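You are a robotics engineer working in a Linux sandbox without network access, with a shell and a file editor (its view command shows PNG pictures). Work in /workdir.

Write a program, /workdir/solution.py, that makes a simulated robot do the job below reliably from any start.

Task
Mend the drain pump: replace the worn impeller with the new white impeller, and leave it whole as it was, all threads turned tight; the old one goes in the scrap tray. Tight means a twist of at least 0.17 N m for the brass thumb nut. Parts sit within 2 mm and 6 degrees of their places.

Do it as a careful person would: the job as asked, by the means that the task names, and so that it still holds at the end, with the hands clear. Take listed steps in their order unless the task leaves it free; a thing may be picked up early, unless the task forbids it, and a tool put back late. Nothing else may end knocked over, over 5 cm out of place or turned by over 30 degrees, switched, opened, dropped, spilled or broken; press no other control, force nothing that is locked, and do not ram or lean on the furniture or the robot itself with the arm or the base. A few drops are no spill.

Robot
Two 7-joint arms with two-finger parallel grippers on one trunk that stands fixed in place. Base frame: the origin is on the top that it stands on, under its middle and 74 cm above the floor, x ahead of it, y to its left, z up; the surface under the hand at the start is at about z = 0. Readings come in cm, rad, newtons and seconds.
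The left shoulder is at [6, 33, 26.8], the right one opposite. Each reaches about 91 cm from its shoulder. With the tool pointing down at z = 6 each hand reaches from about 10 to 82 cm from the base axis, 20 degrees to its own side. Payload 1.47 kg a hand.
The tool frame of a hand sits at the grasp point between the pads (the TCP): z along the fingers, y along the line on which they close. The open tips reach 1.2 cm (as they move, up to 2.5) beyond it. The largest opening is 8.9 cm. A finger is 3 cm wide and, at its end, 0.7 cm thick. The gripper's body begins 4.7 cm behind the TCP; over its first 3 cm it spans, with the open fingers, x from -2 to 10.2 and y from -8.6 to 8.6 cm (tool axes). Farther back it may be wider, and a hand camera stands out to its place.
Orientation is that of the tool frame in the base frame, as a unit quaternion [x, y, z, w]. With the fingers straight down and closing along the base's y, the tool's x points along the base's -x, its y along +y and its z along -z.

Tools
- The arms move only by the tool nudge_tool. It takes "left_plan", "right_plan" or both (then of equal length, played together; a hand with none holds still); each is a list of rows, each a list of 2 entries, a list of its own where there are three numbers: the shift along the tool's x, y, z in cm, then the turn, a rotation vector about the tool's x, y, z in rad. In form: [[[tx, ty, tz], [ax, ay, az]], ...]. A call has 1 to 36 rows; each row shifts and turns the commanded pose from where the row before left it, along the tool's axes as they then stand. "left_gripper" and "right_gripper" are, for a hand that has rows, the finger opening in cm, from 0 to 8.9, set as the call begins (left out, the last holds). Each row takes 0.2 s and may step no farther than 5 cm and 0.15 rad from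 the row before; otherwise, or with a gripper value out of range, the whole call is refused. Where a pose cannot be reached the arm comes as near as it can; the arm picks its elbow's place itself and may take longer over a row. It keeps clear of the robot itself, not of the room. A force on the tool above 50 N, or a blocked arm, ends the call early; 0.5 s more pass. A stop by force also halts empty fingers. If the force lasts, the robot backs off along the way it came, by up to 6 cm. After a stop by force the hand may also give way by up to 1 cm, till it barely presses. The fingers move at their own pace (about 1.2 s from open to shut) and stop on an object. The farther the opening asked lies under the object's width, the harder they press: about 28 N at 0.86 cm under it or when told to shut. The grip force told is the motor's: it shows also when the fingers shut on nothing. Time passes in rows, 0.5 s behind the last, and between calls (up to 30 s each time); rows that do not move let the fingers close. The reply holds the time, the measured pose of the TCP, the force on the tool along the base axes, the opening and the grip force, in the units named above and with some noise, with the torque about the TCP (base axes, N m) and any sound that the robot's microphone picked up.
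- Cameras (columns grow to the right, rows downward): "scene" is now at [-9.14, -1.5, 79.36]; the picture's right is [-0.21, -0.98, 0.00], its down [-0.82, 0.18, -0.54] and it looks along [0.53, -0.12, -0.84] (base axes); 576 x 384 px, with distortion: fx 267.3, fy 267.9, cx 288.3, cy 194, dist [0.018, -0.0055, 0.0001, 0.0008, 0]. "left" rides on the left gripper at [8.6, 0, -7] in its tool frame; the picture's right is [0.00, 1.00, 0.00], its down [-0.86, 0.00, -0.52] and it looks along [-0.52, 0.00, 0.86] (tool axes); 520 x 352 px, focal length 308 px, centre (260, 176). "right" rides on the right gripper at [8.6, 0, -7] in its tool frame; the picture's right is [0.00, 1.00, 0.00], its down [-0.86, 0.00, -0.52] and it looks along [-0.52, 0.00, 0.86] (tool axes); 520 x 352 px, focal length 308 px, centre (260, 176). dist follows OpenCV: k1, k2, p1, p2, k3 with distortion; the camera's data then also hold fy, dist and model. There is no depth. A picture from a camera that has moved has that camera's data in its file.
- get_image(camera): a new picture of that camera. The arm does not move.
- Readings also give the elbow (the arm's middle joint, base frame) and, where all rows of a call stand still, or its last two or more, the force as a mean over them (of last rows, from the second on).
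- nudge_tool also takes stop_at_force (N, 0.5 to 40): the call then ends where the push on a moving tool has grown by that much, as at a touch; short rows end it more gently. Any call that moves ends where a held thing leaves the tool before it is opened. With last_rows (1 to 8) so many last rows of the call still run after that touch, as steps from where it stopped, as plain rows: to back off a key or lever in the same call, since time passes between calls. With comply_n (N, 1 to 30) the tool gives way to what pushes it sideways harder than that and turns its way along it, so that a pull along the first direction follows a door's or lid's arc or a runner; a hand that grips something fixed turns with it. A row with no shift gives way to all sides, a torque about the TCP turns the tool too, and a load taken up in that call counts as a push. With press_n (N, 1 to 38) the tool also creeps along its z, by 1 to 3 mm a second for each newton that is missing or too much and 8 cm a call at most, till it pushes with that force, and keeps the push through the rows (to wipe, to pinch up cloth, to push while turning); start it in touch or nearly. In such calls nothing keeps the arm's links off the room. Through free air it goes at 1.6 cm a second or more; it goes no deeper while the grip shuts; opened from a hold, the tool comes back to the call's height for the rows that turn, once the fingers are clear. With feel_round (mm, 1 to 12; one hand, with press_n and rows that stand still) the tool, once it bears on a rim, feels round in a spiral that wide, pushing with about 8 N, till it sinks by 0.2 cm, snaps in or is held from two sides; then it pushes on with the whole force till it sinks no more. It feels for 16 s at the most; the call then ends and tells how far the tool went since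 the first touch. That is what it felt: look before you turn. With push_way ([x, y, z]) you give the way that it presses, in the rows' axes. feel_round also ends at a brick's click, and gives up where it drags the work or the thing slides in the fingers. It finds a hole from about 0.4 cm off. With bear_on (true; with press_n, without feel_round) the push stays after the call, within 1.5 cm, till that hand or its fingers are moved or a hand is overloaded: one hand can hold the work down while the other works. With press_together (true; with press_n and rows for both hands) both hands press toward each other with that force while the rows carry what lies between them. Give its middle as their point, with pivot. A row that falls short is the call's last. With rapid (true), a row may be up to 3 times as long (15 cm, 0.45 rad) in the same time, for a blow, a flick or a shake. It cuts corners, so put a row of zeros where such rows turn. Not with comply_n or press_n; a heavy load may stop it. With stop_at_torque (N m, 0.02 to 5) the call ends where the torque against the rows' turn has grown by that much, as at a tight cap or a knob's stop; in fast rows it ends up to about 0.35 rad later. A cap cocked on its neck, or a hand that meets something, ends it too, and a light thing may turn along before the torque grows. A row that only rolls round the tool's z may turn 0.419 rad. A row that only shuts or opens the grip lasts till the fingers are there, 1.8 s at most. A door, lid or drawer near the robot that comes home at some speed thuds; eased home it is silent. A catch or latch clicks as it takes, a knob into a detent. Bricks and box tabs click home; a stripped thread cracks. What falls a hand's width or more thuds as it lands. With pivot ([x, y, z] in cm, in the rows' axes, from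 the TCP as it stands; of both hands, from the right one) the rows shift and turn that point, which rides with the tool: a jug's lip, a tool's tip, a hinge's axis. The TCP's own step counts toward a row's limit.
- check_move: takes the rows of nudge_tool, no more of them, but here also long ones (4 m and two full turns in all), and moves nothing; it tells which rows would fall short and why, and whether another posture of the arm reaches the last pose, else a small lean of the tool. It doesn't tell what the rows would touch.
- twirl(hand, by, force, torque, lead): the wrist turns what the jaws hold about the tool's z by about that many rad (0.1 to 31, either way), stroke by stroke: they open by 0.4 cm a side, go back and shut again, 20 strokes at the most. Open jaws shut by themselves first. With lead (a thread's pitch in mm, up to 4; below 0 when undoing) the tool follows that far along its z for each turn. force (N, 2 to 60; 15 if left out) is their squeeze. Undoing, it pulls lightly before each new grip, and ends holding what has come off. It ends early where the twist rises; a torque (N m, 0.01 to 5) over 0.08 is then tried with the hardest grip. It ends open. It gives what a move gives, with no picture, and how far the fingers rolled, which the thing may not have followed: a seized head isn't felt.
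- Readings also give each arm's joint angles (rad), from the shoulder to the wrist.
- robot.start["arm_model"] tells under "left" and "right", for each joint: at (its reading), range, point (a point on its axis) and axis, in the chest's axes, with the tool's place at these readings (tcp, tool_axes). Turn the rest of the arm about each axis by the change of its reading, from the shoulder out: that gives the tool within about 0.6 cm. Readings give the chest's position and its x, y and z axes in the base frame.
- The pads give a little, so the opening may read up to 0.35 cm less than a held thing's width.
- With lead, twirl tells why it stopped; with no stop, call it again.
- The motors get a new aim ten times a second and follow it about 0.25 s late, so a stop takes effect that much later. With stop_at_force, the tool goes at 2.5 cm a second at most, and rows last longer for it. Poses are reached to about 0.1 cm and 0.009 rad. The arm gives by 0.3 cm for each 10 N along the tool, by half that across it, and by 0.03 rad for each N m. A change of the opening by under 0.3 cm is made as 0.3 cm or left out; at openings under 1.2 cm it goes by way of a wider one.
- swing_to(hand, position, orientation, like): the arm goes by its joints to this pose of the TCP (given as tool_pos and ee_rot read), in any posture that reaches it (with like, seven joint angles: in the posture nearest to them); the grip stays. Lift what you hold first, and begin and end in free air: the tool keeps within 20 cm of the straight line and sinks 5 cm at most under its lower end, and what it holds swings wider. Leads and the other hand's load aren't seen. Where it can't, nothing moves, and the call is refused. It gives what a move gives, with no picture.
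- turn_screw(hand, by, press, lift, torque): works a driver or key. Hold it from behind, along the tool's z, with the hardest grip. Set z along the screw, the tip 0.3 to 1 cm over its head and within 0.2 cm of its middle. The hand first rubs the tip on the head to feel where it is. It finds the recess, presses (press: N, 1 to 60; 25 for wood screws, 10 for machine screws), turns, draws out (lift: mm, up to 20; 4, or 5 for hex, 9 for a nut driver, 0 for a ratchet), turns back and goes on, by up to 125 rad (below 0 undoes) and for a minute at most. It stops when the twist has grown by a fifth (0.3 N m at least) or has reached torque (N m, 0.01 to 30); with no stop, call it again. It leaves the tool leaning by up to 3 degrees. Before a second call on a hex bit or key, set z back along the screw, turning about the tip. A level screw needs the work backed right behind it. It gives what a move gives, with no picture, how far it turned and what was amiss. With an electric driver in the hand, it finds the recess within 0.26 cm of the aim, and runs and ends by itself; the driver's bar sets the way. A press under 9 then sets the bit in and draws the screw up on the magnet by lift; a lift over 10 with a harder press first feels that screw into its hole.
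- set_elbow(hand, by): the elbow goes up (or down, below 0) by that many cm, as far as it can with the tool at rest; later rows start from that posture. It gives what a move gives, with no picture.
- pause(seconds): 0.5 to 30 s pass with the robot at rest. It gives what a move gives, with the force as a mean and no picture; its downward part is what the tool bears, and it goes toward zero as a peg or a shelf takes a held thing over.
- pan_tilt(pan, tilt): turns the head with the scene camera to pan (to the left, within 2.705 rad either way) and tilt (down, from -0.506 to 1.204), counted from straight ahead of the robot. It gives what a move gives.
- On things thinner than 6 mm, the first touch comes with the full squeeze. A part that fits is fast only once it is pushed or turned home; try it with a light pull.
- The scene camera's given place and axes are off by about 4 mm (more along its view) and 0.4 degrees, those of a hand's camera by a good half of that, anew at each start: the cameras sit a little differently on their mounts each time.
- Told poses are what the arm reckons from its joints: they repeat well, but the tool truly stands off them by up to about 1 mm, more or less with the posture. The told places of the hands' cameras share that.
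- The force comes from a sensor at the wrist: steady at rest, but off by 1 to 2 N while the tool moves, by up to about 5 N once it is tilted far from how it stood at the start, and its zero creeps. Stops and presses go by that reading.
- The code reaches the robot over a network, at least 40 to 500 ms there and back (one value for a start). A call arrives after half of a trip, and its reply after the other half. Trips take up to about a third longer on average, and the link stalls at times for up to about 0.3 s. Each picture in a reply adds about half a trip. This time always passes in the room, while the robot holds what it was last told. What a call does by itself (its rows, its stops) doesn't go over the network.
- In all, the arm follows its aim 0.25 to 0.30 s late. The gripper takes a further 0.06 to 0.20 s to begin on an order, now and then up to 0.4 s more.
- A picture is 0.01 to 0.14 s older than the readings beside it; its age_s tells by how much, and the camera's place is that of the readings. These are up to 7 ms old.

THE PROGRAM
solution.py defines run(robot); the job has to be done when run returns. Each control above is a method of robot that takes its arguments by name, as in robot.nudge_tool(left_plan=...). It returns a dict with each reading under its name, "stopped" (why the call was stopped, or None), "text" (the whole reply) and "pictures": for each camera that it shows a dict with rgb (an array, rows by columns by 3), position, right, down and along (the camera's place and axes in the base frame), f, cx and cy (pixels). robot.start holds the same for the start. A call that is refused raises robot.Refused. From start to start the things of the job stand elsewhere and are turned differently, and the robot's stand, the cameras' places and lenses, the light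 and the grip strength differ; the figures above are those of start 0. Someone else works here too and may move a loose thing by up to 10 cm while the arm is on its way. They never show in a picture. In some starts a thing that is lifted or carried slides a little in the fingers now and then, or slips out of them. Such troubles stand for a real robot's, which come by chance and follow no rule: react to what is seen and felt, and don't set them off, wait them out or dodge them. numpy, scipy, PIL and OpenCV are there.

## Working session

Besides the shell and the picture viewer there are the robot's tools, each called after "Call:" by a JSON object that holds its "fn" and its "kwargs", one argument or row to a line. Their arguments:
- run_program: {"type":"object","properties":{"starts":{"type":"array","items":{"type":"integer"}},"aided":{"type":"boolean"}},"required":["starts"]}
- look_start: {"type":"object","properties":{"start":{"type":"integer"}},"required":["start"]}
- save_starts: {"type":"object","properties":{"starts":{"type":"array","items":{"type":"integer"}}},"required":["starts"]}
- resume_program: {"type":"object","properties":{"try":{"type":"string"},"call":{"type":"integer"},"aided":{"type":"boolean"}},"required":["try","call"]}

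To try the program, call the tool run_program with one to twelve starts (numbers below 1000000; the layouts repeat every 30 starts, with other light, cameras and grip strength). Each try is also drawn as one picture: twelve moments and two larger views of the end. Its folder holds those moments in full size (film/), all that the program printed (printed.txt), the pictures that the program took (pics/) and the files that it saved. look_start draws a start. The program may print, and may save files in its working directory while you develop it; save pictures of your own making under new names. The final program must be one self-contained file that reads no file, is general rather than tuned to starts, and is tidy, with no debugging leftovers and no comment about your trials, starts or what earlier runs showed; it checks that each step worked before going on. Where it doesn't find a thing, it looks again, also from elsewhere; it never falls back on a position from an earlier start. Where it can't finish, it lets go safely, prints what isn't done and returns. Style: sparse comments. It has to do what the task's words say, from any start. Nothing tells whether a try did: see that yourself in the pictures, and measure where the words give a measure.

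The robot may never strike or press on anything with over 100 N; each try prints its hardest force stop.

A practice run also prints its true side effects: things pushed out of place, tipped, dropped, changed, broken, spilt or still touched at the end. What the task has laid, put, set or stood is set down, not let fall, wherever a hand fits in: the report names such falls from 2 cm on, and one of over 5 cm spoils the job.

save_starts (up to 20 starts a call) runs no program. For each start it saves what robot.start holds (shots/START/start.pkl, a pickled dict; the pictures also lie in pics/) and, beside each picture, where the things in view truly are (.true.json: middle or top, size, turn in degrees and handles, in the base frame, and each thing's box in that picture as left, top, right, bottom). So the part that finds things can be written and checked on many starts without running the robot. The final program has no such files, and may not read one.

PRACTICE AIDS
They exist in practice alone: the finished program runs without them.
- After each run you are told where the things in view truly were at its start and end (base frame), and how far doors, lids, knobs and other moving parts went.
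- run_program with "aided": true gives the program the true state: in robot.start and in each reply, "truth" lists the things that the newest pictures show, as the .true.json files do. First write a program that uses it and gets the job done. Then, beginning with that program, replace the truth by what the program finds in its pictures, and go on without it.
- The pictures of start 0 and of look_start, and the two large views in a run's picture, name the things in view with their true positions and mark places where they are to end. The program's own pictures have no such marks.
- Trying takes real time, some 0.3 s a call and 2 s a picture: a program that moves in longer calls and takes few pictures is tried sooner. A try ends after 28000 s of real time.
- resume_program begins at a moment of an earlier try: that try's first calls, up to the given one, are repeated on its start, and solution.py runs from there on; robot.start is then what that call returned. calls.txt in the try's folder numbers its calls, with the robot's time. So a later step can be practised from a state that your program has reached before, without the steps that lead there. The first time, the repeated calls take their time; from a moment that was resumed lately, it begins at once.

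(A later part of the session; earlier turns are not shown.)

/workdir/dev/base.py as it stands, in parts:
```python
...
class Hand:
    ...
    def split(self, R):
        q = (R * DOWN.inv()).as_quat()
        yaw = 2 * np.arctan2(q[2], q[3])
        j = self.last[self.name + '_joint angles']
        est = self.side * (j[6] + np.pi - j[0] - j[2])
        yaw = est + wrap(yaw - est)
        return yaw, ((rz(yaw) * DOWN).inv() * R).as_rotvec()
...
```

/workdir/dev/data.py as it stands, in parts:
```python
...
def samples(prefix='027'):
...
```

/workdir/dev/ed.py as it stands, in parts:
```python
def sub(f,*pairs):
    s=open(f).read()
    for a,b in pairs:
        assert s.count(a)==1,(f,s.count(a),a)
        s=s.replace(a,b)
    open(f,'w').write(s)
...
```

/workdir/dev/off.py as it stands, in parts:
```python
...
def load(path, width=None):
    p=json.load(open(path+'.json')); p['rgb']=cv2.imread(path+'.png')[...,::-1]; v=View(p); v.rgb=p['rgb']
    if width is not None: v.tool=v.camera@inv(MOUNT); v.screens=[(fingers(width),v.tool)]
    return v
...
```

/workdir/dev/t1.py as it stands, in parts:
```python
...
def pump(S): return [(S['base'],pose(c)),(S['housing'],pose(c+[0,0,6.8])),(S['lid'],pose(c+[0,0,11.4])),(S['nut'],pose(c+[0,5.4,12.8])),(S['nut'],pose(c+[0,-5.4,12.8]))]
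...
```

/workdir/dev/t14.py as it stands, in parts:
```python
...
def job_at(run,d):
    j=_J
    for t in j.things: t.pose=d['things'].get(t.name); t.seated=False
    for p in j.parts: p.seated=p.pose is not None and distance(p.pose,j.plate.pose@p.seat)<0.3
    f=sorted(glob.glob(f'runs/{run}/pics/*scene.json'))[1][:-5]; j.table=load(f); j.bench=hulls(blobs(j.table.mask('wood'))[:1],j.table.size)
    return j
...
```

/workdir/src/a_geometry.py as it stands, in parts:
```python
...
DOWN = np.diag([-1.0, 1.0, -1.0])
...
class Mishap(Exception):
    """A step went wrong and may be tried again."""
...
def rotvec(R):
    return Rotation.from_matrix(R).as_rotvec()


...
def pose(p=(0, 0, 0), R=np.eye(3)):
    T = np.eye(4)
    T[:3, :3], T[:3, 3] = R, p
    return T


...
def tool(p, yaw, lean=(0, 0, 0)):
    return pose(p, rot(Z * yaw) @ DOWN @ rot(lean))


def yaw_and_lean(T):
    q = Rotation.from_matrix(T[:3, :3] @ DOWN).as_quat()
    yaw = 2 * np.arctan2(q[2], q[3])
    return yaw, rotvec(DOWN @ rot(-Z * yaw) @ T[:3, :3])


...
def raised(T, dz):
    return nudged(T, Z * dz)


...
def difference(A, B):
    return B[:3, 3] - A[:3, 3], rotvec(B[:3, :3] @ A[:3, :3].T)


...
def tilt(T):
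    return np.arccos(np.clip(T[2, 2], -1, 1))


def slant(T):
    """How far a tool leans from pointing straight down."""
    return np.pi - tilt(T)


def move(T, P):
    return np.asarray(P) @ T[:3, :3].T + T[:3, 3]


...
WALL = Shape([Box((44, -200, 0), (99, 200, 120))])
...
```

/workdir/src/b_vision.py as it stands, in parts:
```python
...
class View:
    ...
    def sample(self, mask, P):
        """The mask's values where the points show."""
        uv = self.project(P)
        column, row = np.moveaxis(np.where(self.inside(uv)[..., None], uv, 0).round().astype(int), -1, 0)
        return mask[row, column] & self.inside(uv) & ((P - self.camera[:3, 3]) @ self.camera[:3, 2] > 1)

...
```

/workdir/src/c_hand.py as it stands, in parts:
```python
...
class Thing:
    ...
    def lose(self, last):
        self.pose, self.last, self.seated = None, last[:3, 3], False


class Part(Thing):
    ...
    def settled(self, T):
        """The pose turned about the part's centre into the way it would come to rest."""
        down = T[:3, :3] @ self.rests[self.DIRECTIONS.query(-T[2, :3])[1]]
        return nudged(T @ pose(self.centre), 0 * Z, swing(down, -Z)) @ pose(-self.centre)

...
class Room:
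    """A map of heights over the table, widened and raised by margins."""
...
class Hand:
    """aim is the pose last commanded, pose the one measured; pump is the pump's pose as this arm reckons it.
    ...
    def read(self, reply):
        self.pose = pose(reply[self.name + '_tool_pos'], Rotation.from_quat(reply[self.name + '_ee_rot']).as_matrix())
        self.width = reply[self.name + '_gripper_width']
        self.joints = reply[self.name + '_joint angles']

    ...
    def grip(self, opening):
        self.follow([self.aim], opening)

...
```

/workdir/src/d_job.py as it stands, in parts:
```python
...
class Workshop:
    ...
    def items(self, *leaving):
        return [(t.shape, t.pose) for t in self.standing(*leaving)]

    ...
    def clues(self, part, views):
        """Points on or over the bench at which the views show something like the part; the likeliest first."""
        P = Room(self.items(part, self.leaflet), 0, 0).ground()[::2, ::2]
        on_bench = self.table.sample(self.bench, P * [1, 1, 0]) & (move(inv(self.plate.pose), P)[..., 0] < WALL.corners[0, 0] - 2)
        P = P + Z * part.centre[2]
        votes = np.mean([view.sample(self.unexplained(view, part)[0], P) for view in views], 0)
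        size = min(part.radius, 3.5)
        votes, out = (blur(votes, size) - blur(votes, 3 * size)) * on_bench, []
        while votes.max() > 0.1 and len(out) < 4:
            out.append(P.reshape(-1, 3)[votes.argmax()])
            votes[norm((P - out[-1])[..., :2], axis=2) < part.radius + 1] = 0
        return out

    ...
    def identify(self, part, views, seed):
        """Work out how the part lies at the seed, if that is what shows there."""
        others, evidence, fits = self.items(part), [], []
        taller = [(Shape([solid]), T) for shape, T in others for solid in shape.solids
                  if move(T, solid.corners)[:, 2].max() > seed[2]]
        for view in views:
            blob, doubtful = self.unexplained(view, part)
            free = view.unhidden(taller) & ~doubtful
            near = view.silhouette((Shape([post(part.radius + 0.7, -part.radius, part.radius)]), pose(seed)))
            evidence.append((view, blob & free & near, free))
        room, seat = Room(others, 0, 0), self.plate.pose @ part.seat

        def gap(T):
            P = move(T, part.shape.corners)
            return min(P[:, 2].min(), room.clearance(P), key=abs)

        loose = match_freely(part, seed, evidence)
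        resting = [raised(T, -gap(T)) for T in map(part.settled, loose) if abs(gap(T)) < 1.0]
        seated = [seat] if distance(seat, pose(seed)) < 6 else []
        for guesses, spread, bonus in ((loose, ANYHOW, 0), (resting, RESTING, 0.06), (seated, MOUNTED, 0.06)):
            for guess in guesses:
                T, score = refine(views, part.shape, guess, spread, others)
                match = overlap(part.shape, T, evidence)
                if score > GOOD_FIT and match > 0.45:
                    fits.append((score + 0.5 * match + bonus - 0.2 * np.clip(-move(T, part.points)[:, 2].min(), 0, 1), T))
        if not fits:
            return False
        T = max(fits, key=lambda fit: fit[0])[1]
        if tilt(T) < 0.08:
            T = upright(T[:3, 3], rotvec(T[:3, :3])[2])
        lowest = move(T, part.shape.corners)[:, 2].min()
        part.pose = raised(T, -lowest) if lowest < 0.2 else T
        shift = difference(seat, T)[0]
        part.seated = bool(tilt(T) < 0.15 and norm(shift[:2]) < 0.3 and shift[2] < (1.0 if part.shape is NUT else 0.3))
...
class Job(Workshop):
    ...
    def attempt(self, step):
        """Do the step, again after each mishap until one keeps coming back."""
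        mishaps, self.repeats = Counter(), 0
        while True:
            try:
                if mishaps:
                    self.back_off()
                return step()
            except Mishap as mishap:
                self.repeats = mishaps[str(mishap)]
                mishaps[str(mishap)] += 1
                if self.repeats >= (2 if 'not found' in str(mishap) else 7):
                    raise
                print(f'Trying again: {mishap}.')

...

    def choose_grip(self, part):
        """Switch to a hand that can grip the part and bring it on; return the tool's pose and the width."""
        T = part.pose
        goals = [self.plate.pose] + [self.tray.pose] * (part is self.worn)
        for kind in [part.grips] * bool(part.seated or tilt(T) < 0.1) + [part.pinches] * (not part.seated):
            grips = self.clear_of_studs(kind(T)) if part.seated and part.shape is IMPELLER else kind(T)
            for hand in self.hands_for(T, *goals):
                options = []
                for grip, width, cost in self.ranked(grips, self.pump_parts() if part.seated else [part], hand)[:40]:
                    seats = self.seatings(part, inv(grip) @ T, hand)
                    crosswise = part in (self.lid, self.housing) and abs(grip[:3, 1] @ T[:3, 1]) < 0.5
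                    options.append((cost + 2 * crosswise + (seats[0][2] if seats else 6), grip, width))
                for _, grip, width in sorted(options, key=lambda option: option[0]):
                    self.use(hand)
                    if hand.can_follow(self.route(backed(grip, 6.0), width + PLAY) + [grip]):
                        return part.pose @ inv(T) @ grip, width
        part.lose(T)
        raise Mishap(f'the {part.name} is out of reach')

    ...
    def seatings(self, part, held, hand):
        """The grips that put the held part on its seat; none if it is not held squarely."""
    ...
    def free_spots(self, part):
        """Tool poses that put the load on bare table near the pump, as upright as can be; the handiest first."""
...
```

```bash
cd /workdir && sed -n 288,315p src/d_job.py; cat src/z_debug.py; cat build.sh; cat dev/ed.py dev/t14.py dev/data.py dev/off.py
```

```text
        part.seated = bool(tilt(T) < 0.15 and norm(shift[:2]) < 0.3 and shift[2] < (1.0 if part.shape is NUT else 0.3))
        return True

    def recognise(self, part):
        """Look at the part from close by and bring its pose up to date; it is lost if it is not there."""
        view, others, guesses, spread = self.hand.look(), self.items(part), [part.pose], LEVEL
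        if part.seated and part.shape is NUT:
            guesses, spread = [raised(self.plate.pose @ part.seat, up) for up in (0, 0.35, 0.7)], THREADED
        T, score = max((refine([view], part.shape, guess, spread, others) for guess in guesses), key=lambda fit: fit[1])
        if score < GOOD_FIT * 0.9 or view.share(part.colour, part.shape, T, others) < 0.3:
            part.lose(part.pose)
            raise Mishap(f'the {part.name} is not where it was')
        part.pose = T


class Job(Workshop):
    """The handling of the parts."""

    def steps(self):
        steps = [('find the pump', self.survey), ('find the white impeller', lambda: self.find(self.new))]
        for part in (*self.nuts, self.lid, self.housing):
            steps.append((f'take off the {part.name}', lambda part=part: self.transfer(part, self.park)))
        steps.append(('put the worn impeller in the scrap tray', lambda: self.transfer(self.worn, self.scrap)))
        for part in (self.new, self.housing, self.lid, *self.nuts):
            steps.append((f'fit the {part.name}', lambda part=part: self.transfer(part, self.fit)))
        return steps

    def attempt(self, step):


# ---- development tracing ----
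import time as _time, pickle as _pickle, traceback as _tb
_S = dict(n=0, truth={}, t=0, job=None)
def _f(a, d=2): return np.round(np.asarray(a, float), d).tolist()
def _pose(T):
    if T is None: return None
    return f'{_f(T[:3,3])} yaw {np.degrees(np.arctan2(T[1,0],T[0,0])):.1f} tilt {np.degrees(tilt(T)):.1f}'
class _Robot:
    def __init__(self, r): self.r = r; self.start = r.start; self.Refused = r.Refused
    def __getattr__(self, name):
        def f(**kw):
            rep = getattr(self.r, name)(**kw); _S['n'] += 1
            if 'truth' in rep: _S['truth'] = rep['truth']
            h = kw.get('hand') or ('left' if 'left_plan' in kw else 'right' if 'right_plan' in kw else None)
            o = {k: v for k, v in kw.items() if 'plan' not in k and k != 'hand'}
            if name == 'check_move':
                if not rep['text'].startswith('every'): print(f"#{_S['n']} check_move {h}", rep['text'][:300].replace('\n', ' | '))
            elif h:
                T = pose(rep[h + '_tool_pos'], Rotation.from_quat(rep[h + '_ee_rot']).as_matrix()); y, l = yaw_and_lean(T)
                std = ('time_s', 'left_', 'right_', 'chest', 'head', 'left j', 'right j')
                extra = ' | '.join(x for x in rep['text'].split('\n') if x and not x.startswith(std))
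                print(f"#{_S['n']} {name[:5]} {h[0]} n{len(kw.get(h + '_plan', []))} {o or ''} t{rep['time_s']:.0f} p{rep[h + '_tool_pos']} y{y:.2f} l{_f(l[:2])} F{rep[h + '_force']} w{rep[h + '_gripper_width']} g{rep[h + '_grasp_force']} j7 {rep[h + '_joint angles'][6]} {extra[:400]}")
            else: print(f"#{_S['n']} {name} {o}")
            return rep
        return f
_NAMES = {'thumb': 'nut', 'lid': 'lid', 'housing': 'housing', 'worn': 'worn', 'white': 'white', 'tray': 'tray'}
def _true(name):
    key = next((v for k, v in _NAMES.items() if k in name), '?')
    return [(t['centre'], t.get('yaw'), t.get('tilt'), t.get('foot_top_z')) for t in _S['truth'] if key in t['name'] and 'centre' in t]
_refine = refine
def refine(views, shape, T, spread, others=(), **k):
    A, s = _refine(views, shape, T, spread, others, **k)
    print(f'     refine {s:.2f} {_pose(A)} moved {_f(difference(T, A)[0])}')
    return A, s
_adjust = adjust
def adjust(scene, spread, *a):
    x, s = _adjust(scene, spread, *a)
    if len(x) > 6: print('     adjust %.2f' % s, _f(x, 3))
    return x, s
def _trace(name):
    g = getattr(Job, name)
    def f(self, *a, **k):
        _S['job'] = self
        part = next((p for p in a if isinstance(p, Thing)), None)
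        if name not in ('check_hold', 'recognise', 'sightings'): print(f'== {name} {part.name if part else ""}')
        try: r = g(self, *a, **k)
        except Mishap as e:
            if 'slipped' in str(e) and not getattr(e, 'shown', 0):
                self.hand.look(); print('   AFTER SLIP', [(t['name'], t.get('centre'), t.get('tilt')) for t in _S['truth']])
            if not getattr(e, 'shown', 0): print(f'!! {name}: {e}', _true(part.name) if part else ''); e.shown = 1
            raise
        if name == 'check_hold':
            h = self.hand; print('   held', _f(h.held[:3, 3]), _f(rotvec(DOWN @ h.held[:3, :3]), 3), _pose(h.pose @ h.held), _true(h.load.name))
        if name == 'recognise': print('   recognised', part.name, _pose(r), _true(part.name))
        if name == 'sightings': print('   sightings', part.name, [_pose(T) for T in r[:3]])
        if name in ('set_down', 'check_seat'): print('   now', _pose(part.pose), _true(part.name))
        return r
    setattr(Job, name, f)
for _n in 'survey calibrate sightings recognise approach fetch unscrew check_hold park set_down scrap fit push_home tighten check_seat withdraw'.split(): _trace(_n)
_look = Hand.look; _V = []
def _l(self):
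    v = _look(self); j = _S['job']
    _V.append(dict(n=_S['n'], hand=self.name, tool=v.tool, camera=v.camera, width=self.width, load=self.load and self.load.name, held=self.held, things={t.name: t.pose for t in j.things}, truth=_S['truth']))
    return v
Hand.look = _l
_run = run
def run(robot):
    import io, contextlib
    buf = io.StringIO(); t0 = _time.process_time()
    try:
        with contextlib.redirect_stdout(buf): _run(_Robot(robot))
    except Exception:
        buf.write(_tb.format_exc()); print(_tb.format_exc()[-900:])
    text = buf.getvalue(); open('trace.txt', 'w').write(text); _pickle.dump(_V, open('views.pkl', 'wb'))
    for l in text.split('\n'):
        if l.startswith(('Trying', 'Stopped', 'The arm')): print(l[:200])
    print('cpu %.0f' % (_time.process_time() - t0))
#!/bin/sh
cd /workdir; cat src/a_geometry.py src/b_vision.py src/c_hand.py src/d_job.py > solution.py
[ "$1" = clean ] || cat src/z_debug.py >> solution.py
python -m py_compile solution.py && wc -l solution.py
def sub(f,*pairs):
    s=open(f).read()
    for a,b in pairs:
        assert s.count(a)==1,(f,s.count(a),a)
        s=s.replace(a,b)
    open(f,'w').write(s)
def swap(f,start,end,new):
    s=open(f).read(); a=s.index(start); b=s.index(end,a+1) if end else len(s)
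    open(f,'w').write(s[:a]+new+s[b:])
exec(open('/workdir/dev/data.py').read())
import time
class R:
    start=pickle.load(open('shots/2/start.pkl','rb'))
    def check_move(self,**k): return {'text':'every row is in reach'}
_J=Job(R())
def job_at(run,d):
    j=_J
    for t in j.things: t.pose=d['things'].get(t.name); t.seated=False
    for p in j.parts: p.seated=p.pose is not None and distance(p.pose,j.plate.pose@p.seat)<0.3
    f=sorted(glob.glob(f'runs/{run}/pics/*scene.json'))[1][:-5]; j.table=load(f); j.bench=hulls(blobs(j.table.mask('wood'))[:1],j.table.size)
    return j
_ref=refine; LOG=[]
def refine(*a,**k):
    T,s=_ref(*a,**k); LOG.append((T,s)); return T,s
if __name__=='__main__':
  ims=[]
  for run,name,W,tr in samples():
    if not re.search(sys.argv[1],run+' '+name): continue
    j=job_at(run,W[0][0]); part=next(p for p in j.parts if p.name==name); V=[get(*w) for w in W]
    t=time.time(); C=j.clues(part,V); ok=False; LOG.clear()
    for k,c in enumerate(C[:3]):
        if j.identify(part,V,c): ok=True; break
    sc=[s for T,s in LOG if ok and distance(T,part.pose)<0.25 and abs(tilt(T)-tilt(part.pose))<0.1]
    print(run[9:],name,f'{time.time()-t:.0f}s',len(C),ok and (k,np.round(move(part.pose,Z*part.shape.height/2),1).tolist(),round(np.degrees(tilt(part.pose))),float(round(max(sc+[0]),2)),'rival',float(round(max([0]+[s for T,s in LOG if abs(tilt(T)-tilt(part.pose))>0.8]),2)),part.seated),'TRUE',tr and (tr['centre'],tr['tilt']),'' if ok else (np.round(C,0).tolist(),round(max([s for T,s in LOG]+[0]),2)),flush=True)
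    for v in V:
      im=draw(v,[(part.shape,part.pose)] if ok else [],None,1); cv2.putText(im,f"{run[9:]} {name[:5]} {ok}",(3,14),0,0.5,(255,0,255),2); ims.append(im)
  if len(ims)<22: save(sys.argv[2],ims,3)
exec(open('/workdir/dev/t7.py').read().split("if __name__")[0])
def samples(prefix='027'):
    out=[]
    for run in sorted(glob.glob(f'runs/{prefix}_*')):
        run=run[5:]; W=list(views(run).values()); i=0
        while i<len(W):
            if W[i][0].get('study') and i+2<len(W):
                name=W[i][0]['study']; key={'nut':'thumb','lid':'lid','housing':'housing'}.get(name.split()[-1],name.split()[0])
                others=[T for n,T in W[i][0]['things'].items() if 'nut' in n and 'nut' in name and T is not None]
                tr=[t for d,f in W[i:i+3] for t in d['truth'] if key in t['name'] and 'centre' in t and all(norm(np.array(t['centre'][:2])-o[:2,3])>1.5 for o in others)]
                out.append((run,name,W[i:i+3],tr[-1] if tr else None)); i+=3
            else: i+=1
    return out
import sys,json,re,glob
exec(''.join(open(f'/workdir/src/{n}.py').read() for n in ('a_geometry','b_vision','c_hand','d_job')))
_a = np.array([-0.5173, 0, 0.8558]); MOUNT = pose((8.58, 0, -7.055), np.c_[Y, np.cross(_a, Y), _a])
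def load(path, width=None):
    p=json.load(open(path+'.json')); p['rgb']=cv2.imread(path+'.png')[...,::-1]; v=View(p); v.rgb=p['rgb']
    if width is not None: v.tool=v.camera@inv(MOUNT); v.screens=[(fingers(width),v.tool)]
    return v
def draw(view, items, box=None, sc=2):
    im = cv2.resize(np.ascontiguousarray(view.rgb), None, fx=sc, fy=sc, interpolation=cv2.INTER_CUBIC); U=[np.zeros((0,2))]
    for k, (s, T) in enumerate(items):
        P, uv, n = view.outline(s, T, [it for j, it in enumerate(items) if j != k]); U.append(uv)
        for u in uv: cv2.circle(im, tuple(np.round((u + 0.5) * sc - 0.5).astype(int)), 1, (0, 255, 0), -1)
    U=np.vstack(U)
    if box and len(U): im = cv2.getRectSubPix(im, box, tuple(map(float, (U.min(0) + U.max(0)) / 2 * sc)))
    return im
def save(path, ims, cols):
    h = max(i.shape[0] for i in ims); w = max(i.shape[1] for i in ims)
    M = np.zeros((h * ((len(ims) + cols - 1) // cols), w * cols, 3), np.uint8)
    for k, i in enumerate(ims): M[k // cols * h:][:i.shape[0], k % cols * w:][:, :i.shape[1]] = i
    cv2.imwrite(path, M[..., ::-1])
def ps(T): return f'{np.round(T[:3,3],2)} yaw {np.degrees(np.arctan2(T[1,0],T[0,0])):.1f} tilt {np.degrees(tilt(T)):.1f}'
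```

```bash
cd /workdir && cat dev/t7.py; ls runs | tail -5; ls runs/026* | head -20; ls runs/026*/* | head -40; nproc; ls shots | head -40
```

```text
exec(open('/workdir/dev/off.py').read())
import pickle
def views(run):
    V=pickle.load(open(f'runs/{run}/views.pkl','rb'))
    files=[f[:-5] for f in sorted(glob.glob(f'runs/{run}/pics/*.json'),key=lambda f:int(f.split('/')[-1].split('_')[0])) if 'scene' not in f and '/000_' not in f]
    out={}
    for d,f in zip(V,files):
        out[d['n']]=(d,f)
    return out
def get(d,f):
    v=load(f); v.tool=d['tool']; v.camera=d['camera']; v.screens=[(fingers(d['width']),v.tool)]; return v
def firstfail(run):
    L=open(f'runs/{run}/trace.txt').read().split('\n'); out=[]
    for i,l in enumerate(L):
        if l.startswith('   recognised') and ' None ' in l:
            j=i
            while 'get_image' not in L[j]: j-=1
            out.append((int(L[j].split()[0][1:]), l.split('recognised ')[1].split(' None')[0]))
    return out
SH={'nut':NUT,'impeller':IMPELLER,'lid':LID,'housing':HOUSING}
if __name__=='__main__':
  ims=[]
  for s in (3,9,15,7,18,22,2,0):
    run=f'022_start{s}'; W=views(run)
    for n,name in firstfail(run)[:2]:
        d,f=W[n]; v=get(d,f); T=d['things'][name]; sh=SH[name.split()[-1]]
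        if T is None: continue
        own=v.silhouette((sh,T))&v.unhidden()
        print(s,n,name,f,np.percentile(v.chroma[:,own],[10,50,90],axis=1).T.round(2).tolist() if own.any() else None)
        c=v.project(T[:3,3]); ims.append(cv2.getRectSubPix(cv2.resize(np.ascontiguousarray(v.rgb),None,fx=1.5,fy=1.5),(330,300),tuple(map(float,c*1.5))))
  save('v/a.png',ims,5)
027_start24
027_start25
027_start26
027_start28
027_start29
runs/026_start0:
calls.txt
film
film.png
pics
printed.txt
solution.py
trace.txt
views.pkl

runs/026_start10:
calls.txt
film
film.png
pics
printed.txt
solution.py
trace.txt
views.pkl

runs/026_start0/calls.txt
runs/026_start0/film.png
runs/026_start0/printed.txt
runs/026_start0/solution.py
runs/026_start0/trace.txt
runs/026_start0/views.pkl
runs/026_start10/calls.txt
runs/026_start10/film.png
runs/026_start10/printed.txt
runs/026_start10/solution.py
runs/026_start10/trace.txt
runs/026_start10/views.pkl
runs/026_start12/calls.txt
runs/026_start12/film.png
runs/026_start12/printed.txt
runs/026_start12/solution.py
runs/026_start12/trace.txt
runs/026_start12/views.pkl
runs/026_start13/calls.txt
runs/026_start13/film.png
runs/026_start13/printed.txt
runs/026_start13/solution.py
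runs/026_start13/trace.txt
runs/026_start13/views.pkl
runs/026_start15/calls.txt
runs/026_start15/film.png
runs/026_start15/printed.txt
runs/026_start15/solution.py
runs/026_start15/trace.txt
runs/026_start15/views.pkl
runs/026_start2/calls.txt
runs/026_start2/film.png
runs/026_start2/printed.txt
runs/026_start2/solution.py
runs/026_start2/trace.txt
runs/026_start2/views.pkl
runs/026_start3/calls.txt
runs/026_start3/film.png
runs/026_start3/printed.txt
runs/026_start3/solution.py
2
0
1
10
11
12
13
14
15
16
17
18
19
2
20
21
22
23
24
25
26
27
28
29
3
4
5
6
7
8
9
```

```bash
cd /workdir && cat > /tmp/e1.py <<'EOF'
exec(open('dev/ed.py').read())
sub('src/d_job.py',
("""        on_bench = self.table.sample(self.bench, P * [1, 1, 0]) & (move(inv(self.plate.pose), P)[..., 0] < WALL.corners[0, 0] - 2)
""","""        on_bench = self.table.sample(self.bench, P * [1, 1, 0])
        on_bench &= move(inv(self.plate.pose), P)[..., 0] < WALL.corners[0, 0] - 2
        on_bench &= Room([(t.shape, t.pose) for t in self.columns], 0, 0).top[::2, ::2] == 0
"""),
("""            evidence.append((view, blob & free & near, free))
""","""            evidence.append((view, blob & free & near, free))
        if sum(np.count_nonzero(blob) > 60 for _, blob, _ in evidence) < 2:
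            return False
"""),
("""                    fits.append((score + 0.5 * match + bonus - 0.2 * np.clip(-move(T, part.points)[:, 2].min(), 0, 1), T))
""","""                    sunk = np.clip(-move(T, part.points)[:, 2].min(), 0, 1)
                    fits.append((score + 0.5 * match + bonus - 0.5 * sunk, T))
"""))
EOF
python /tmp/e1.py
cat > src/z_debug.py <<'EOF'


# ---- development tracing ----
import time as _time, pickle as _pickle, traceback as _tb
_DROPS = {}      # practice only: {name of the part: which carry of it is dropped}
_LIMIT = 2300
_S = dict(n=0, truth={}, t=0, job=None, carries=Counter(), drop=None)
def _f(a, d=2): return np.round(np.asarray(a, float), d).tolist()
def _pose(T):
    if T is None: return None
    return f'{_f(T[:3,3])} yaw {np.degrees(np.arctan2(T[1,0],T[0,0])):.1f} tilt {np.degrees(tilt(T)):.1f}'
class _Abort(Exception): pass
class _Robot:
    def __init__(self, r): self.r = r; self.start = r.start; self.Refused = r.Refused
    def __getattr__(self, name):
        def f(**kw):
            if _S['t'] > _LIMIT: raise _Abort()
            rep = getattr(self.r, name)(**kw); _S['n'] += 1; _S['t'] = rep.get('time_s', _S['t'])
            if 'truth' in rep: _S['truth'] = rep['truth']
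            h = kw.get('hand') or ('left' if 'left_plan' in kw else 'right' if 'right_plan' in kw else None)
            o = {k: v for k, v in kw.items() if 'plan' not in k and k != 'hand'}
            if name == 'check_move':
                if not rep['text'].startswith('every'): print(f"#{_S['n']} check_move {h}", rep['text'][:300].replace('\n', ' | '))
            elif h:
                T = pose(rep[h + '_tool_pos'], Rotation.from_quat(rep[h + '_ee_rot']).as_matrix()); y, l = yaw_and_lean(T)
                std = ('time_s', 'left_', 'right_', 'chest', 'head', 'left j', 'right j')
                extra = ' | '.join(x for x in rep['text'].split('\n') if x and not x.startswith(std))
                print(f"#{_S['n']} {name[:5]} {h[0]} n{len(kw.get(h + '_plan', []))} {o or ''} t{rep['time_s']:.0f} p{rep[h + '_tool_pos']} y{y:.2f} l{_f(l[:2])} F{rep[h + '_force']} w{rep[h + '_gripper_width']} g{rep[h + '_grasp_force']} j7 {rep[h + '_joint angles'][6]} {extra[:400]}")
            else: print(f"#{_S['n']} {name} {o}")
            return rep
        return f
_NAMES = {'thumb': 'nut', 'lid': 'lid', 'housing': 'housing', 'worn': 'worn', 'white': 'white', 'tray': 'tray'}
def _true(name):
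    key = next((v for k, v in _NAMES.items() if k in name), '?')
    return [(t['centre'], t.get('yaw'), t.get('tilt'), t.get('foot_top_z')) for t in _S['truth'] if key in t['name'] and 'centre' in t]
_refine = refine
def refine(views, shape, T, spread, others=(), **k):
    A, s = _refine(views, shape, T, spread, others, **k)
    if len(views) == 1: print(f'     refine {s:.2f} {_pose(A)} moved {_f(difference(T, A)[0])}')
    return A, s
_adjust = adjust
def adjust(scene, spread, *a):
    x, s = _adjust(scene, spread, *a)
    if len(x) > 6: print('     adjust %.2f' % s, _f(x, 3))
    return x, s
def _trace(name):
    g = getattr(Job, name)
    def f(self, *a, **k):
        _S['job'] = self
        part = next((p for p in a if isinstance(p, Thing)), None); c0 = _time.process_time()
        if name not in ('check_hold', 'recognise', 'clues', 'identify', 'choose_grip'): print(f'== {name} {part.name if part else ""} t{_S["t"]:.0f}')
        if name in ('park', 'fit', 'scrap'):
            _S['carries'][part.name] += 1
            if _DROPS.get(part.name) == _S['carries'][part.name]: _S['drop'] = part
        try: r = g(self, *a, **k)
        except Mishap as e:
            if not getattr(e, 'shown', 0): print(f'!! {name}: {e}', _true(part.name) if part else ''); e.shown = 1
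            raise
        cpu = f'cpu {_time.process_time() - c0:.1f}'
        if name == 'check_hold':
            h = self.hand; print('   held', h.sure, _f(h.held[:3, 3]), _f(rotvec(DOWN @ h.held[:3, :3]), 3), _pose(h.pose @ h.held), _true(h.load.name))
        if name == 'recognise': print('   recognised', part.name, _pose(part.pose), _true(part.name))
        if name == 'clues': print('   clues', part.name, _f(r, 1), _true(part.name), cpu)
        if name == 'identify': print('   identify', part.name, r, _pose(part.pose), part.seated, _true(part.name), cpu)
        if name == 'choose_grip': print('   grip', self.hand.name, _f(r[0][:3, 3]), _f(np.r_[yaw_and_lean(r[0])]), r[1], cpu)
        if name in ('set_down', 'check_seat'): print('   now', _pose(part.pose), _true(part.name))
        return r
    setattr(Job, name, f)
for _n in 'survey calibrate find find_tray clues identify recognise choose_grip fetch unscrew check_hold park set_down scrap fit push_home tighten check_seat withdraw'.split(): _trace(_n)
_glide = Hand.glide
def _g(self, path, opening=None):
    if _S['drop'] is not None and self.load is _S['drop'] and len(path) > 3:
        _S['drop'] = None; w = self.width
        _glide(self, path[:max(1, int(len(path) * np.random.default_rng(int(abs(self.pump[0, 3]) * 1000)).uniform(0.1, 1)))])
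        part, self.load = self.load, None; print('!! PRACTICE DROP', part.name)
        self.grip(w + 1.0); self.grip(0); part.lose(self.pose)
        raise Mishap(f'the {part.name} was dropped for practice')
    return _glide(self, path, opening)
Hand.glide = _g
_look = Hand.look; _V = []
def _l(self):
    v = _look(self); j = _S['job']
    _V.append(dict(n=_S['n'], hand=self.name, tool=v.tool, camera=v.camera, width=self.width, load=self.load and self.load.name, held=self.held, things={t.name: t.pose for t in j.things}, seated=[p.name for p in j.parts if p.seated], truth=_S['truth']))
    return v
Hand.look = _l
_run = run
def run(robot):
    import io, contextlib
    buf = io.StringIO(); t0 = _time.process_time()
    try:
        with contextlib.redirect_stdout(buf): _run(_Robot(robot))
    except _Abort:
        print('PRACTICE TIME LIMIT')
    except Exception:
        buf.write(_tb.format_exc()); print(_tb.format_exc()[-700:])
    text = buf.getvalue(); open('trace.txt', 'w').write(text); _pickle.dump(_V, open('views.pkl', 'wb'))
    L = [l[:150].replace('Trying again: ', '') for l in text.split('\n') if l.startswith(('Trying', 'Stopped', 'The arm'))]
    print('\n'.join(L[:8] + L[8:][-2:]))
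    print('cpu %.0f' % (_time.process_time() - t0))
EOF
./build.sh
cat > dev/t15.py <<'EOF'
# offline: grip choice and righting for the recorded drops
exec(open('/workdir/dev/t14.py').read().split("if __name__=='__main__'")[0])
for run,name,W,tr in samples():
    if not re.search(sys.argv[1],run+' '+name): continue
    j=job_at(run,W[0][0]); part=next(p for p in j.parts if p.name==name); V=[get(*w) for w in W]
    C=j.clues(part,V)
    if not any(j.identify(part,V,c) for c in C[:3]): print(run,name,'not found'); continue
    for h in j.hands: h.pump=j.plate.pose; h.load=None; h.aim=h.pose=tool((22,64*h.side,38),2.2*h.side); h.width=7
    j.hand=j.hands[0]; j.stand_aside=lambda h:None
    s=f'{run[9:]} {name[:8]} at {np.round(part.pose[:3,3],0)}'; 
    for k in range(4):
        s+=f' | tilt {np.degrees(tilt(part.pose)):.0f}'
        t=time.time()
        try: grip,width=j.choose_grip(part)
        except Mishap as e: s+=f' {e}'; break
        h=j.hand; h.load=part; h.held=inv(grip)@part.pose; h.width=width; h.aim=h.pose=raised(grip,5)
        s+=f' {h.name[0]} slant {np.degrees(slant(grip)):.0f} w{width} {time.time()-t:.0f}s'
        if j.seatings(part,h.held,h): s+=' SEAT'; break
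        t=time.time(); T=next(j.free_spots(part),None)
        if T is None: s+=' no spot'; break
        A=T@h.held; s+=f' put slant {np.degrees(slant(T)):.0f} tilt {np.degrees(tilt(A)):.0f} gap {move(A,part.shape.corners)[:,2].min():.2f} {time.time()-t:.0f}s'
        A=part.settled(A); part.pose=raised(A,-move(A,part.shape.corners)[:,2].min()); h.load=None; part.seated=False
    print(s,flush=True)
EOF
timeout 570 python dev/t15.py '.' 2>&1 | cut -c1-330
```

```text
1562 solution.py
027_start14 second thumb nut not found
14 lid at [40. 16.  0.] | tilt 0 l slant 0 w3.05 0s put slant 0 tilt 0 gap 0.00 1s | tilt 0 l slant 0 w3.05 0s put slant 0 tilt 0 gap 0.00 1s | tilt 0 l slant 0 w3.05 0s put slant 0 tilt 0 gap 0.00 1s | tilt 0 l slant 0 w3.05 0s put slant 0 tilt 0 gap 0.00 1s
14 housing at [38. 13.  1.] | tilt 10 l slant 26 w2.2 1s put slant 36 tilt 0 gap -0.00 1s | tilt 0 l slant 0 w4.4 0s put slant 0 tilt 0 gap 0.00 1s | tilt 0 l slant 0 w4.4 0s put slant 0 tilt 0 gap 0.00 1s | tilt 0 l slant 0 w4.4 0s put slant 0 tilt 0 gap 0.00 1s
14 worn imp at [28.  5.  0.] | tilt 0 the worn impeller is out of reach
14 white im at [44. -7.  0.] | tilt 0 the white impeller is out of reach
16 first th at [50. 24.  1.] | tilt 180 l slant 43 w2.5 0s put slant 23 tilt 114 gap 0.00 1s | tilt 88 l slant 0 w2.5 0s put slant 32 tilt 57 gap 0.01 1s | tilt 0 l slant 0 w2.5 0s SEAT
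16 second t at [38. 28.  1.] | tilt 180 l slant 0 w2.5 0s put slant 63 tilt 117 gap 0.13 1s | tilt 88 l slant 9 w2.5 0s put slant 60 tilt 20 gap -0.00 1s | tilt 0 l slant 0 w2.5 0s SEAT
027_start16 lid not found
027_start16 housing not found
16 worn imp at [35.  9.  7.] | tilt 0 the worn impeller is out of reach
16 white im at [38.  6.  9.] | tilt 144 the white impeller is out of reach
17 first th at [45. -3.  1.] | tilt 180 the first thumb nut is out of reach
17 second t at [ 47. -11.   1.] | tilt 89 the second thumb nut is out of reach
17 lid at [26. -4.  0.] | tilt 0 l slant 17 w3.05 2s put slant 17 tilt 0 gap 0.00 1s | tilt 0 l slant 0 w3.05 0s put slant 0 tilt 0 gap -0.00 1s | tilt 0 l slant 0 w3.05 0s put slant 0 tilt 0 gap 0.00 1s | tilt 0 l slant 0 w3.05 0s put slant 0 tilt 0 gap 0.00 1s
17 housing at [44.  3.  3.] | tilt 90 l slant 30 w2.2 1s put slant 65 tilt 0 gap 0.00 1s | tilt 0 l slant 0 w4.4 0s put slant 0 tilt 0 gap -0.00 1s | tilt 0 l slant 0 w4.4 0s put slant 0 tilt 0 gap -0.00 1s | tilt 0 l slant 0 w4.4 0s put slant 0 tilt 0 gap -0.00 1s
17 worn imp at [21. 12.  0.] | tilt 0 l slant 0 w4.2 0s put slant 0 tilt 0 gap 0.00 1s | tilt 0 r slant 0 w4.2 0s put slant 0 tilt 0 gap 0.00 1s | tilt 0 r slant 0 w4.2 0s put slant 0 tilt 0 gap 0.00 1s | tilt 0 r slant 0 w4.2 0s put slant 0 tilt 0 gap 0.00 1s
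17 white im at [ 40. -20.   0.] | tilt 0 l slant 0 w4.2 0s put slant 0 tilt 0 gap 0.00 1s | tilt 0 l slant 0 w4.2 0s put slant 0 tilt 0 gap 0.00 1s | tilt 0 l slant 0 w4.2 0s put slant 0 tilt 0 gap 0.00 1s | tilt 0 l slant 0 w4.2 0s put slant 0 tilt 0 gap 0.00 1s
19 first th at [ 39. -12.   1.] | tilt 180 the first thumb nut is out of reach
19 second t at [ 31. -22.   1.] | tilt 90 l slant 9 w2.5 0s put slant 60 tilt 21 gap -0.00 1s | tilt 0 l slant 0 w2.5 0s SEAT
19 lid at [16.  0.  0.] | tilt 0 l slant 0 w3.05 0s SEAT
19 housing at [ 24. -24.   0.] | tilt 0 r slant 0 w4.4 0s SEAT
19 worn imp at [ 32. -36.   2.] | tilt 145 r slant 45 w4.2 1s put slant 46 tilt 60 gap 0.12 1s | tilt 0 r slant 0 w4.2 0s SEAT
19 white im at [28.  6.  0.] | tilt 0 l slant 0 w4.2 0s SEAT
20 first th at [13. -1.  1.] | tilt 90 l slant 9 w2.5 0s put slant 40 tilt 42 gap 0.00 1s | tilt 0 l slant 0 w2.5 0s SEAT
20 second t at [ 24. -17.   1.] | tilt 180 r slant 52 w2.5 0s put slant 23 tilt 105 gap 0.01 1s | tilt 88 r slant 9 w2.5 0s put slant 60 tilt 19 gap -0.00 1s | tilt 0 l slant 0 w2.5 0s SEAT
20 lid at [ 7. -5.  0.] | tilt 0 l slant 26 w3.05 2s put slant 26 tilt 0 gap 0.00 1s | tilt 0 l slant 0 w3.05 0s SEAT
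20 housing at [26. 11.  0.] | tilt 0 l slant 0 w4.4 0s SEAT
20 worn imp at [41. -1.  0.] | tilt 0 r slant 0 w4.2 0s SEAT
20 white im at [15. -2.  2.] | tilt 180 l slant 26 w4.2 1s put slant 69 tilt 89 gap 0.32 1s | tilt 89 l slant 34 w4.2 1s put slant 37 tilt 18 gap -0.00 1s | tilt 0 l slant 0 w4.2 0s SEAT
21 first th at [ 19. -15.   1.] | tilt 180 r slant 43 w2.5 0s put slant 23 tilt 114 gap 0.00 1s | tilt 90 l slant 17 w2.5 0s put slant 37 tilt 70 gap 0.08 1s | tilt 0 l slant 9 w2.5 1s SEAT
21 second t at [ 19. -16.   1.] | tilt 180 r slant 43 w2.5 0s put slant 23 tilt 114 gap 0.00 1s | tilt 88 l slant 17 w2.5 0s put slant 34 tilt 71 gap 0.03 1s | tilt 0 l slant 0 w2.5 0s SEAT
21 lid at [25. -6.  3.] | tilt 106 the lid is out of reach
21 housing at [22.  5.  0.] | tilt 0 l slant 0 w4.4 0s SEAT
21 worn imp at [39.  3.  0.] | tilt 0 the worn impeller is out of reach
21 white im at [33.  4.  8.] | tilt 30 l slant 29 w4.2 2s SEAT
027_start23 first thumb nut not found
23 second t at [26. 25.  0.] | tilt 0 l slant 0 w2.5 0s put slant 0 tilt 0 gap 0.00 1s | tilt 0 l slant 0 w2.5 0s put slant 0 tilt 0 gap 0.00 1s | tilt 0 l slant 0 w2.5 0s put slant 0 tilt 0 gap 0.00 1s | tilt 0 l slant 0 w2.5 0s put slant 0 tilt 0 gap 0.00 1s
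23 lid at [31. 21.  0.] | tilt 8 l slant 17 w3.05 2s put slant 9 tilt 0 gap 0.00 1s | tilt 0 l slant 0 w3.05 0s put slant 0 tilt 0 gap -0.00 1s | tilt 0 l slant 0 w3.05 0s put slant 0 tilt 0 gap -0.00 1s | tilt 0 l slant 0 w3.05 0s put slant 0 tilt 0 gap -0.00 1s
23 housing at [47.  2.  0.] | tilt 0 l slant 0 w4.4 0s put slant 0 tilt 0 gap 0.00 1s | tilt 0 l slant 0 w4.4 0s put slant 0 tilt 0 gap 0.00 1s | tilt 0 l slant 0 w4.4 0s put slant 0 tilt 0 gap 0.00 1s | tilt 0 l slant 0 w4.4 0s put slant 0 tilt 0 gap 0.00 1s
027_start23 worn impeller not found
23 white im at [30.  7.  9.] | tilt 180 the white impeller is out of reach
24 first th at [ 28. -10.   1.] | tilt 180 l slant 34 w2.5 0s put slant 32 tilt 114 gap 0.32 1s | tilt 88 l slant 9 w2.5 0s put slant 54 tilt 25 gap 0.02 1s | tilt 0 l slant 0 w2.5 0s SEAT
24 second t at [28. -9.  1.] | tilt 180 r slant 52 w2.5 0s put slant 23 tilt 106 gap 0.01 1s | tilt 88 r slant 17 w2.5 0s put slant 34 tilt 71 gap 0.03 1s | tilt 0 r slant 0 w2.5 0s put slant 0 tilt 0 gap -0.00 1s | tilt 0 r slant 0 w2.5 0s put slant 0 tilt 0 gap -0.00 1s
24 lid at [29. 10.  0.] | tilt 0 l slant 43 w3.05 2s put slant 43 tilt 0 gap -0.00 1s | tilt 0 l slant 0 w3.05 0s put slant 0 tilt 0 gap 0.00 1s | tilt 0 l slant 0 w3.05 0s put slant 0 tilt 0 gap 0.00 1s | tilt 0 l slant 0 w3.05 0s put slant 0 tilt 0 gap 0.00 1s
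027_start24 housing not found
027_start25 first thumb nut not found
25 second t at [37. 10. 16.] | tilt 39 l slant 26 w2.5 2s SEAT
25 lid at [14. 22.  0.] | tilt 0 l slant 34 w3.05 2s put slant 34 tilt 0 gap -0.00 1s | tilt 0 l slant 0 w3.05 0s SEAT
26 first th at [ 42. -23.   1.] | tilt 180 l slant 0 w2.5 0s put slant 63 tilt 117 gap 0.13 1s | tilt 90 r slant 17 w2.5 0s put slant 34 tilt 73 gap 0.03 1s | tilt 0 r slant 0 w2.5 0s SEAT
26 second t at [ 42. -23.   1.] | tilt 180 l slant 0 w2.5 0s put slant 63 tilt 117 gap 0.75 1s | tilt 90 r slant 17 w2.5 0s put slant 34 tilt 73 gap 0.03 1s | tilt 0 r slant 0 w2.5 0s SEAT
26 lid at [49. -4.  0.] | tilt 0 l slant 0 w3.05 0s SEAT
26 housing at [41.  4.  3.] | tilt 90 l slant 18 w2.2 1s put slant 54 tilt 27 gap -0.00 1s | tilt 0 l slant 0 w4.4 0s SEAT
26 worn imp at [23. 15.  0.] | tilt 0 r slant 0 w4.2 0s SEAT
26 white im at [32.  9.  0.] | tilt 0 r slant 0 w4.2 0s SEAT
28 first th at [21. -6.  1.] | tilt 180 l slant 0 w2.5 0s put slant 63 tilt 117 gap 0.13 1s | tilt 88 l slant 9 w2.5 0s put slant 29 tilt 51 gap -0.00 1s | tilt 0 l slant 0 w2.5 0s SEAT
28 second t at [37. -4. 16.] | tilt 44 l slant 9 w2.5 1s put slant 35 tilt 0 gap -0.00 1s | tilt 0 l slant 0 w2.5 0s SEAT
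28 lid at [24.  1.  0.] | tilt 0 l slant 0 w3.05 0s SEAT
29 first th at [42. 23.  1.] | tilt 180 l slant 43 w2.5 0s put slant 23 tilt 114 gap 0.00 1s | tilt 88 l slant 9 w2.5 0s put slant 29 tilt 51 gap -0.00 1s | tilt 0 l slant 0 w2.5 0s SEAT
29 second t at [42. 23.  1.] | tilt 180 l slant 0 w2.5 0s put slant 63 tilt 117 gap 0.13 1s | tilt 89 r slant 9 w2.5 0s put slant 32 tilt 66 gap 0.00 1s | tilt 0 r slant 0 w2.5 0s SEAT
29 lid at [27. 14.  0.] | tilt 0 l slant 0 w3.05 0s SEAT
```

```bash
cd /workdir && timeout 300 python dev/t14.py 'start14 second|start16 lid|start23 first|start24 hous' v/a.png; cat > dev/t16.py <<'EOF'
exec(open('/workdir/dev/t14.py').read().split("if __name__=='__main__'")[0])
for run,name,W,tr in samples():
    if not re.search(sys.argv[1],run+' '+name): continue
    j=job_at(run,W[0][0]); print(run,name,tr and (tr['centre'],tr['tilt']),{t.name[:6]:(np.round(t.pose[:3,3]).astype(int).tolist()) for t in j.things if t.pose is not None})
EOF
python dev/t16.py 'start14 (lid|worn|white)|start17 (first|sec|lid|worn)|start19 first|start21 (lid|worn)|start23 (lid|white)|start24 lid'
```

```text
14 second thumb nut 0s 1 False TRUE None ([[14.0, -12.0, 1.0]], 0)
16 lid 0s 1 False TRUE None ([[11.0, 0.0, 2.0]], 0)
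23 first thumb nut 0s 0 False TRUE None ([], 0)
24 housing 7s 4 False TRUE None ([[42.0, -6.0, 2.0], [4.0, -3.0, 2.0], [25.0, -10.0, 2.0], [22.0, -18.0, 2.0]], np.float64(0.32))
027_start14 lid None {'housin': [37, 0, 7], 'worn i': [37, 0, 7], 'white ': [24, 19, 0], 'pump': [37, 0, 0], 'motor': [37, 0, 0], 'scrap ': [32, -22, 0], 'leafle': [60, -9, 0]}
027_start14 worn impeller None {'white ': [24, 19, 0], 'pump': [37, 0, 0], 'motor': [37, 0, 0], 'scrap ': [32, -22, 0], 'leafle': [60, -9, 0]}
027_start14 white impeller None {'pump': [37, 0, 0], 'motor': [37, 0, 0], 'scrap ': [32, -22, 0], 'leafle': [60, -9, 0]}
027_start17 first thumb nut None {'second': [37, -10, 13], 'lid': [37, -5, 11], 'housin': [37, -5, 7], 'worn i': [37, -5, 7], 'white ': [27, 5, 0], 'pump': [37, -5, 0], 'motor': [37, -5, 0], 'scrap ': [32, -29, 0], 'leafle': [58, -11, 0]}
027_start17 second thumb nut ([46.7, -10.9, 1.3], 90) {'lid': [37, -5, 11], 'housin': [37, -5, 7], 'worn i': [37, -5, 7], 'white ': [27, 5, 0], 'pump': [37, -5, 0], 'motor': [37, -5, 0], 'scrap ': [32, -29, 0], 'leafle': [58, -11, 0]}
027_start17 lid ([26.5, -4.1, 2.2], 0) {'second': [47, -10, 1], 'housin': [37, -5, 7], 'worn i': [37, -5, 7], 'white ': [27, 5, 0], 'pump': [37, -5, 0], 'motor': [37, -5, 0], 'scrap ': [32, -29, 0], 'leafle': [58, -11, 0]}
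027_start17 worn impeller None {'second': [47, -10, 1], 'lid': [26, -4, 0], 'white ': [27, 5, 0], 'pump': [37, -5, 0], 'motor': [37, -5, 0], 'scrap ': [32, -29, 0], 'leafle': [58, -11, 0]}
027_start19 first thumb nut ([38.4, -12.0, 0.8], 180) {'second': [32, -15, 13], 'lid': [32, -10, 11], 'housin': [32, -10, 7], 'worn i': [32, -10, 7], 'white ': [23, 13, 0], 'pump': [32, -10, 0], 'motor': [32, -10, 0], 'scrap ': [34, -45, 0], 'leafle': [51, 2, 0]}
027_start21 lid ([26.9, -6.4, 2.1], 107) {'first ': [19, -16, 2], 'second': [19, -12, 0], 'housin': [32, 5, 7], 'worn i': [32, 5, 7], 'white ': [47, 30, 0], 'pump': [32, 5, 0], 'motor': [32, 5, 0], 'scrap ': [21, -25, 0], 'leafle': [54, -3, 0]}
027_start21 worn impeller ([39.3, 2.8, 1.2], 0) {'first ': [19, -16, 2], 'second': [19, -12, 0], 'lid': [28, -5, 3], 'housin': [21, 5, 0], 'white ': [47, 30, 0], 'pump': [32, 5, 0], 'motor': [32, 5, 0], 'scrap ': [21, -25, 0], 'leafle': [54, -3, 0]}
027_start23 lid ([31.3, 21.5, 2.3], 5) {'second': [26, 24, 0], 'housin': [32, 10, 7], 'worn i': [32, 10, 7], 'white ': [38, 23, 0], 'pump': [32, 10, 0], 'motor': [32, 10, 0], 'scrap ': [35, -26, 0], 'leafle': [59, 2, 0]}
027_start23 white impeller None {'second': [26, 24, 0], 'lid': [31, 22, 0], 'housin': [45, 2, 0], 'pump': [32, 10, 0], 'motor': [32, 10, 0], 'scrap ': [35, -26, 0], 'leafle': [59, 2, 0]}
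027_start24 lid None {'housin': [32, 0, 7], 'worn i': [32, 0, 7], 'white ': [20, 6, 0], 'pump': [32, 0, 0], 'motor': [32, 0, 0], 'scrap ': [30, -30, 0], 'leafle': [55, -11, 0]}
```

```bash
cd /workdir && sed -i 's/    j.hand=j.hands\[0\]; j.stand_aside=lambda h:None/    j.hand=j.hands[0]; j.stand_aside=lambda h:None; j.missing=lambda:False/' dev/t15.py && timeout 570 python dev/t15.py 'start14 (lid|worn|white)|start16 (worn|white)|start17 (first|sec|lid|worn|white)|start19 first|start21 (lid|worn)|start23 (lid|white|sec|hous)|start24 (lid|sec)' 2>&1 | cut -c1-330
```

```text
14 lid at [40. 16.  0.] | tilt 0 l slant 0 w3.05 0s SEAT
14 worn imp at [28.  5.  0.] | tilt 0 l slant 0 w4.2 0s SEAT
14 white im at [44. -7.  0.] | tilt 0 r slant 0 w4.2 0s SEAT
16 worn imp at [35.  9.  7.] | tilt 0 r slant 9 w4.2 2s SEAT
16 white im at [38.  6.  9.] | tilt 144 l slant 65 w4.2 2s put slant 42 tilt 63 gap 0.87 1s | tilt 0 l slant 0 w4.2 0s SEAT
17 first th at [45. -3.  1.] | tilt 180 the first thumb nut is out of reach
17 second t at [ 47. -11.   1.] | tilt 89 the second thumb nut is out of reach
17 lid at [26. -4.  0.] | tilt 0 l slant 0 w3.05 2s SEAT
17 worn imp at [21. 12.  0.] | tilt 0 l slant 0 w4.2 0s SEAT
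17 white im at [ 40. -20.   0.] | tilt 0 l slant 0 w4.2 0s SEAT
19 first th at [ 39. -12.   1.] | tilt 180 the first thumb nut is out of reach
21 lid at [25. -6.  3.] | tilt 106 the lid is out of reach
21 worn imp at [39.  3.  0.] | tilt 0 the worn impeller is out of reach
23 second t at [26. 25.  0.] | tilt 0 l slant 0 w2.5 0s SEAT
23 lid at [31. 21.  0.] | tilt 8 l slant 18 w3.05 2s SEAT
23 housing at [47.  2.  0.] | tilt 0 l slant 0 w4.4 0s SEAT
23 white im at [30.  7.  9.] | tilt 180 l slant 60 w4.2 2s put slant 63 tilt 59 gap 0.54 1s | tilt 0 l slant 0 w4.2 0s SEAT
24 second t at [28. -9.  1.] | tilt 180 l slant 0 w2.5 0s put slant 63 tilt 117 gap 0.13 1s | tilt 88 l slant 9 w2.5 0s put slant 60 tilt 37 gap -0.00 1s | tilt 0 l slant 0 w2.5 0s SEAT
24 lid at [29. 10.  0.] | tilt 0 l slant 0 w3.05 2s SEAT
```

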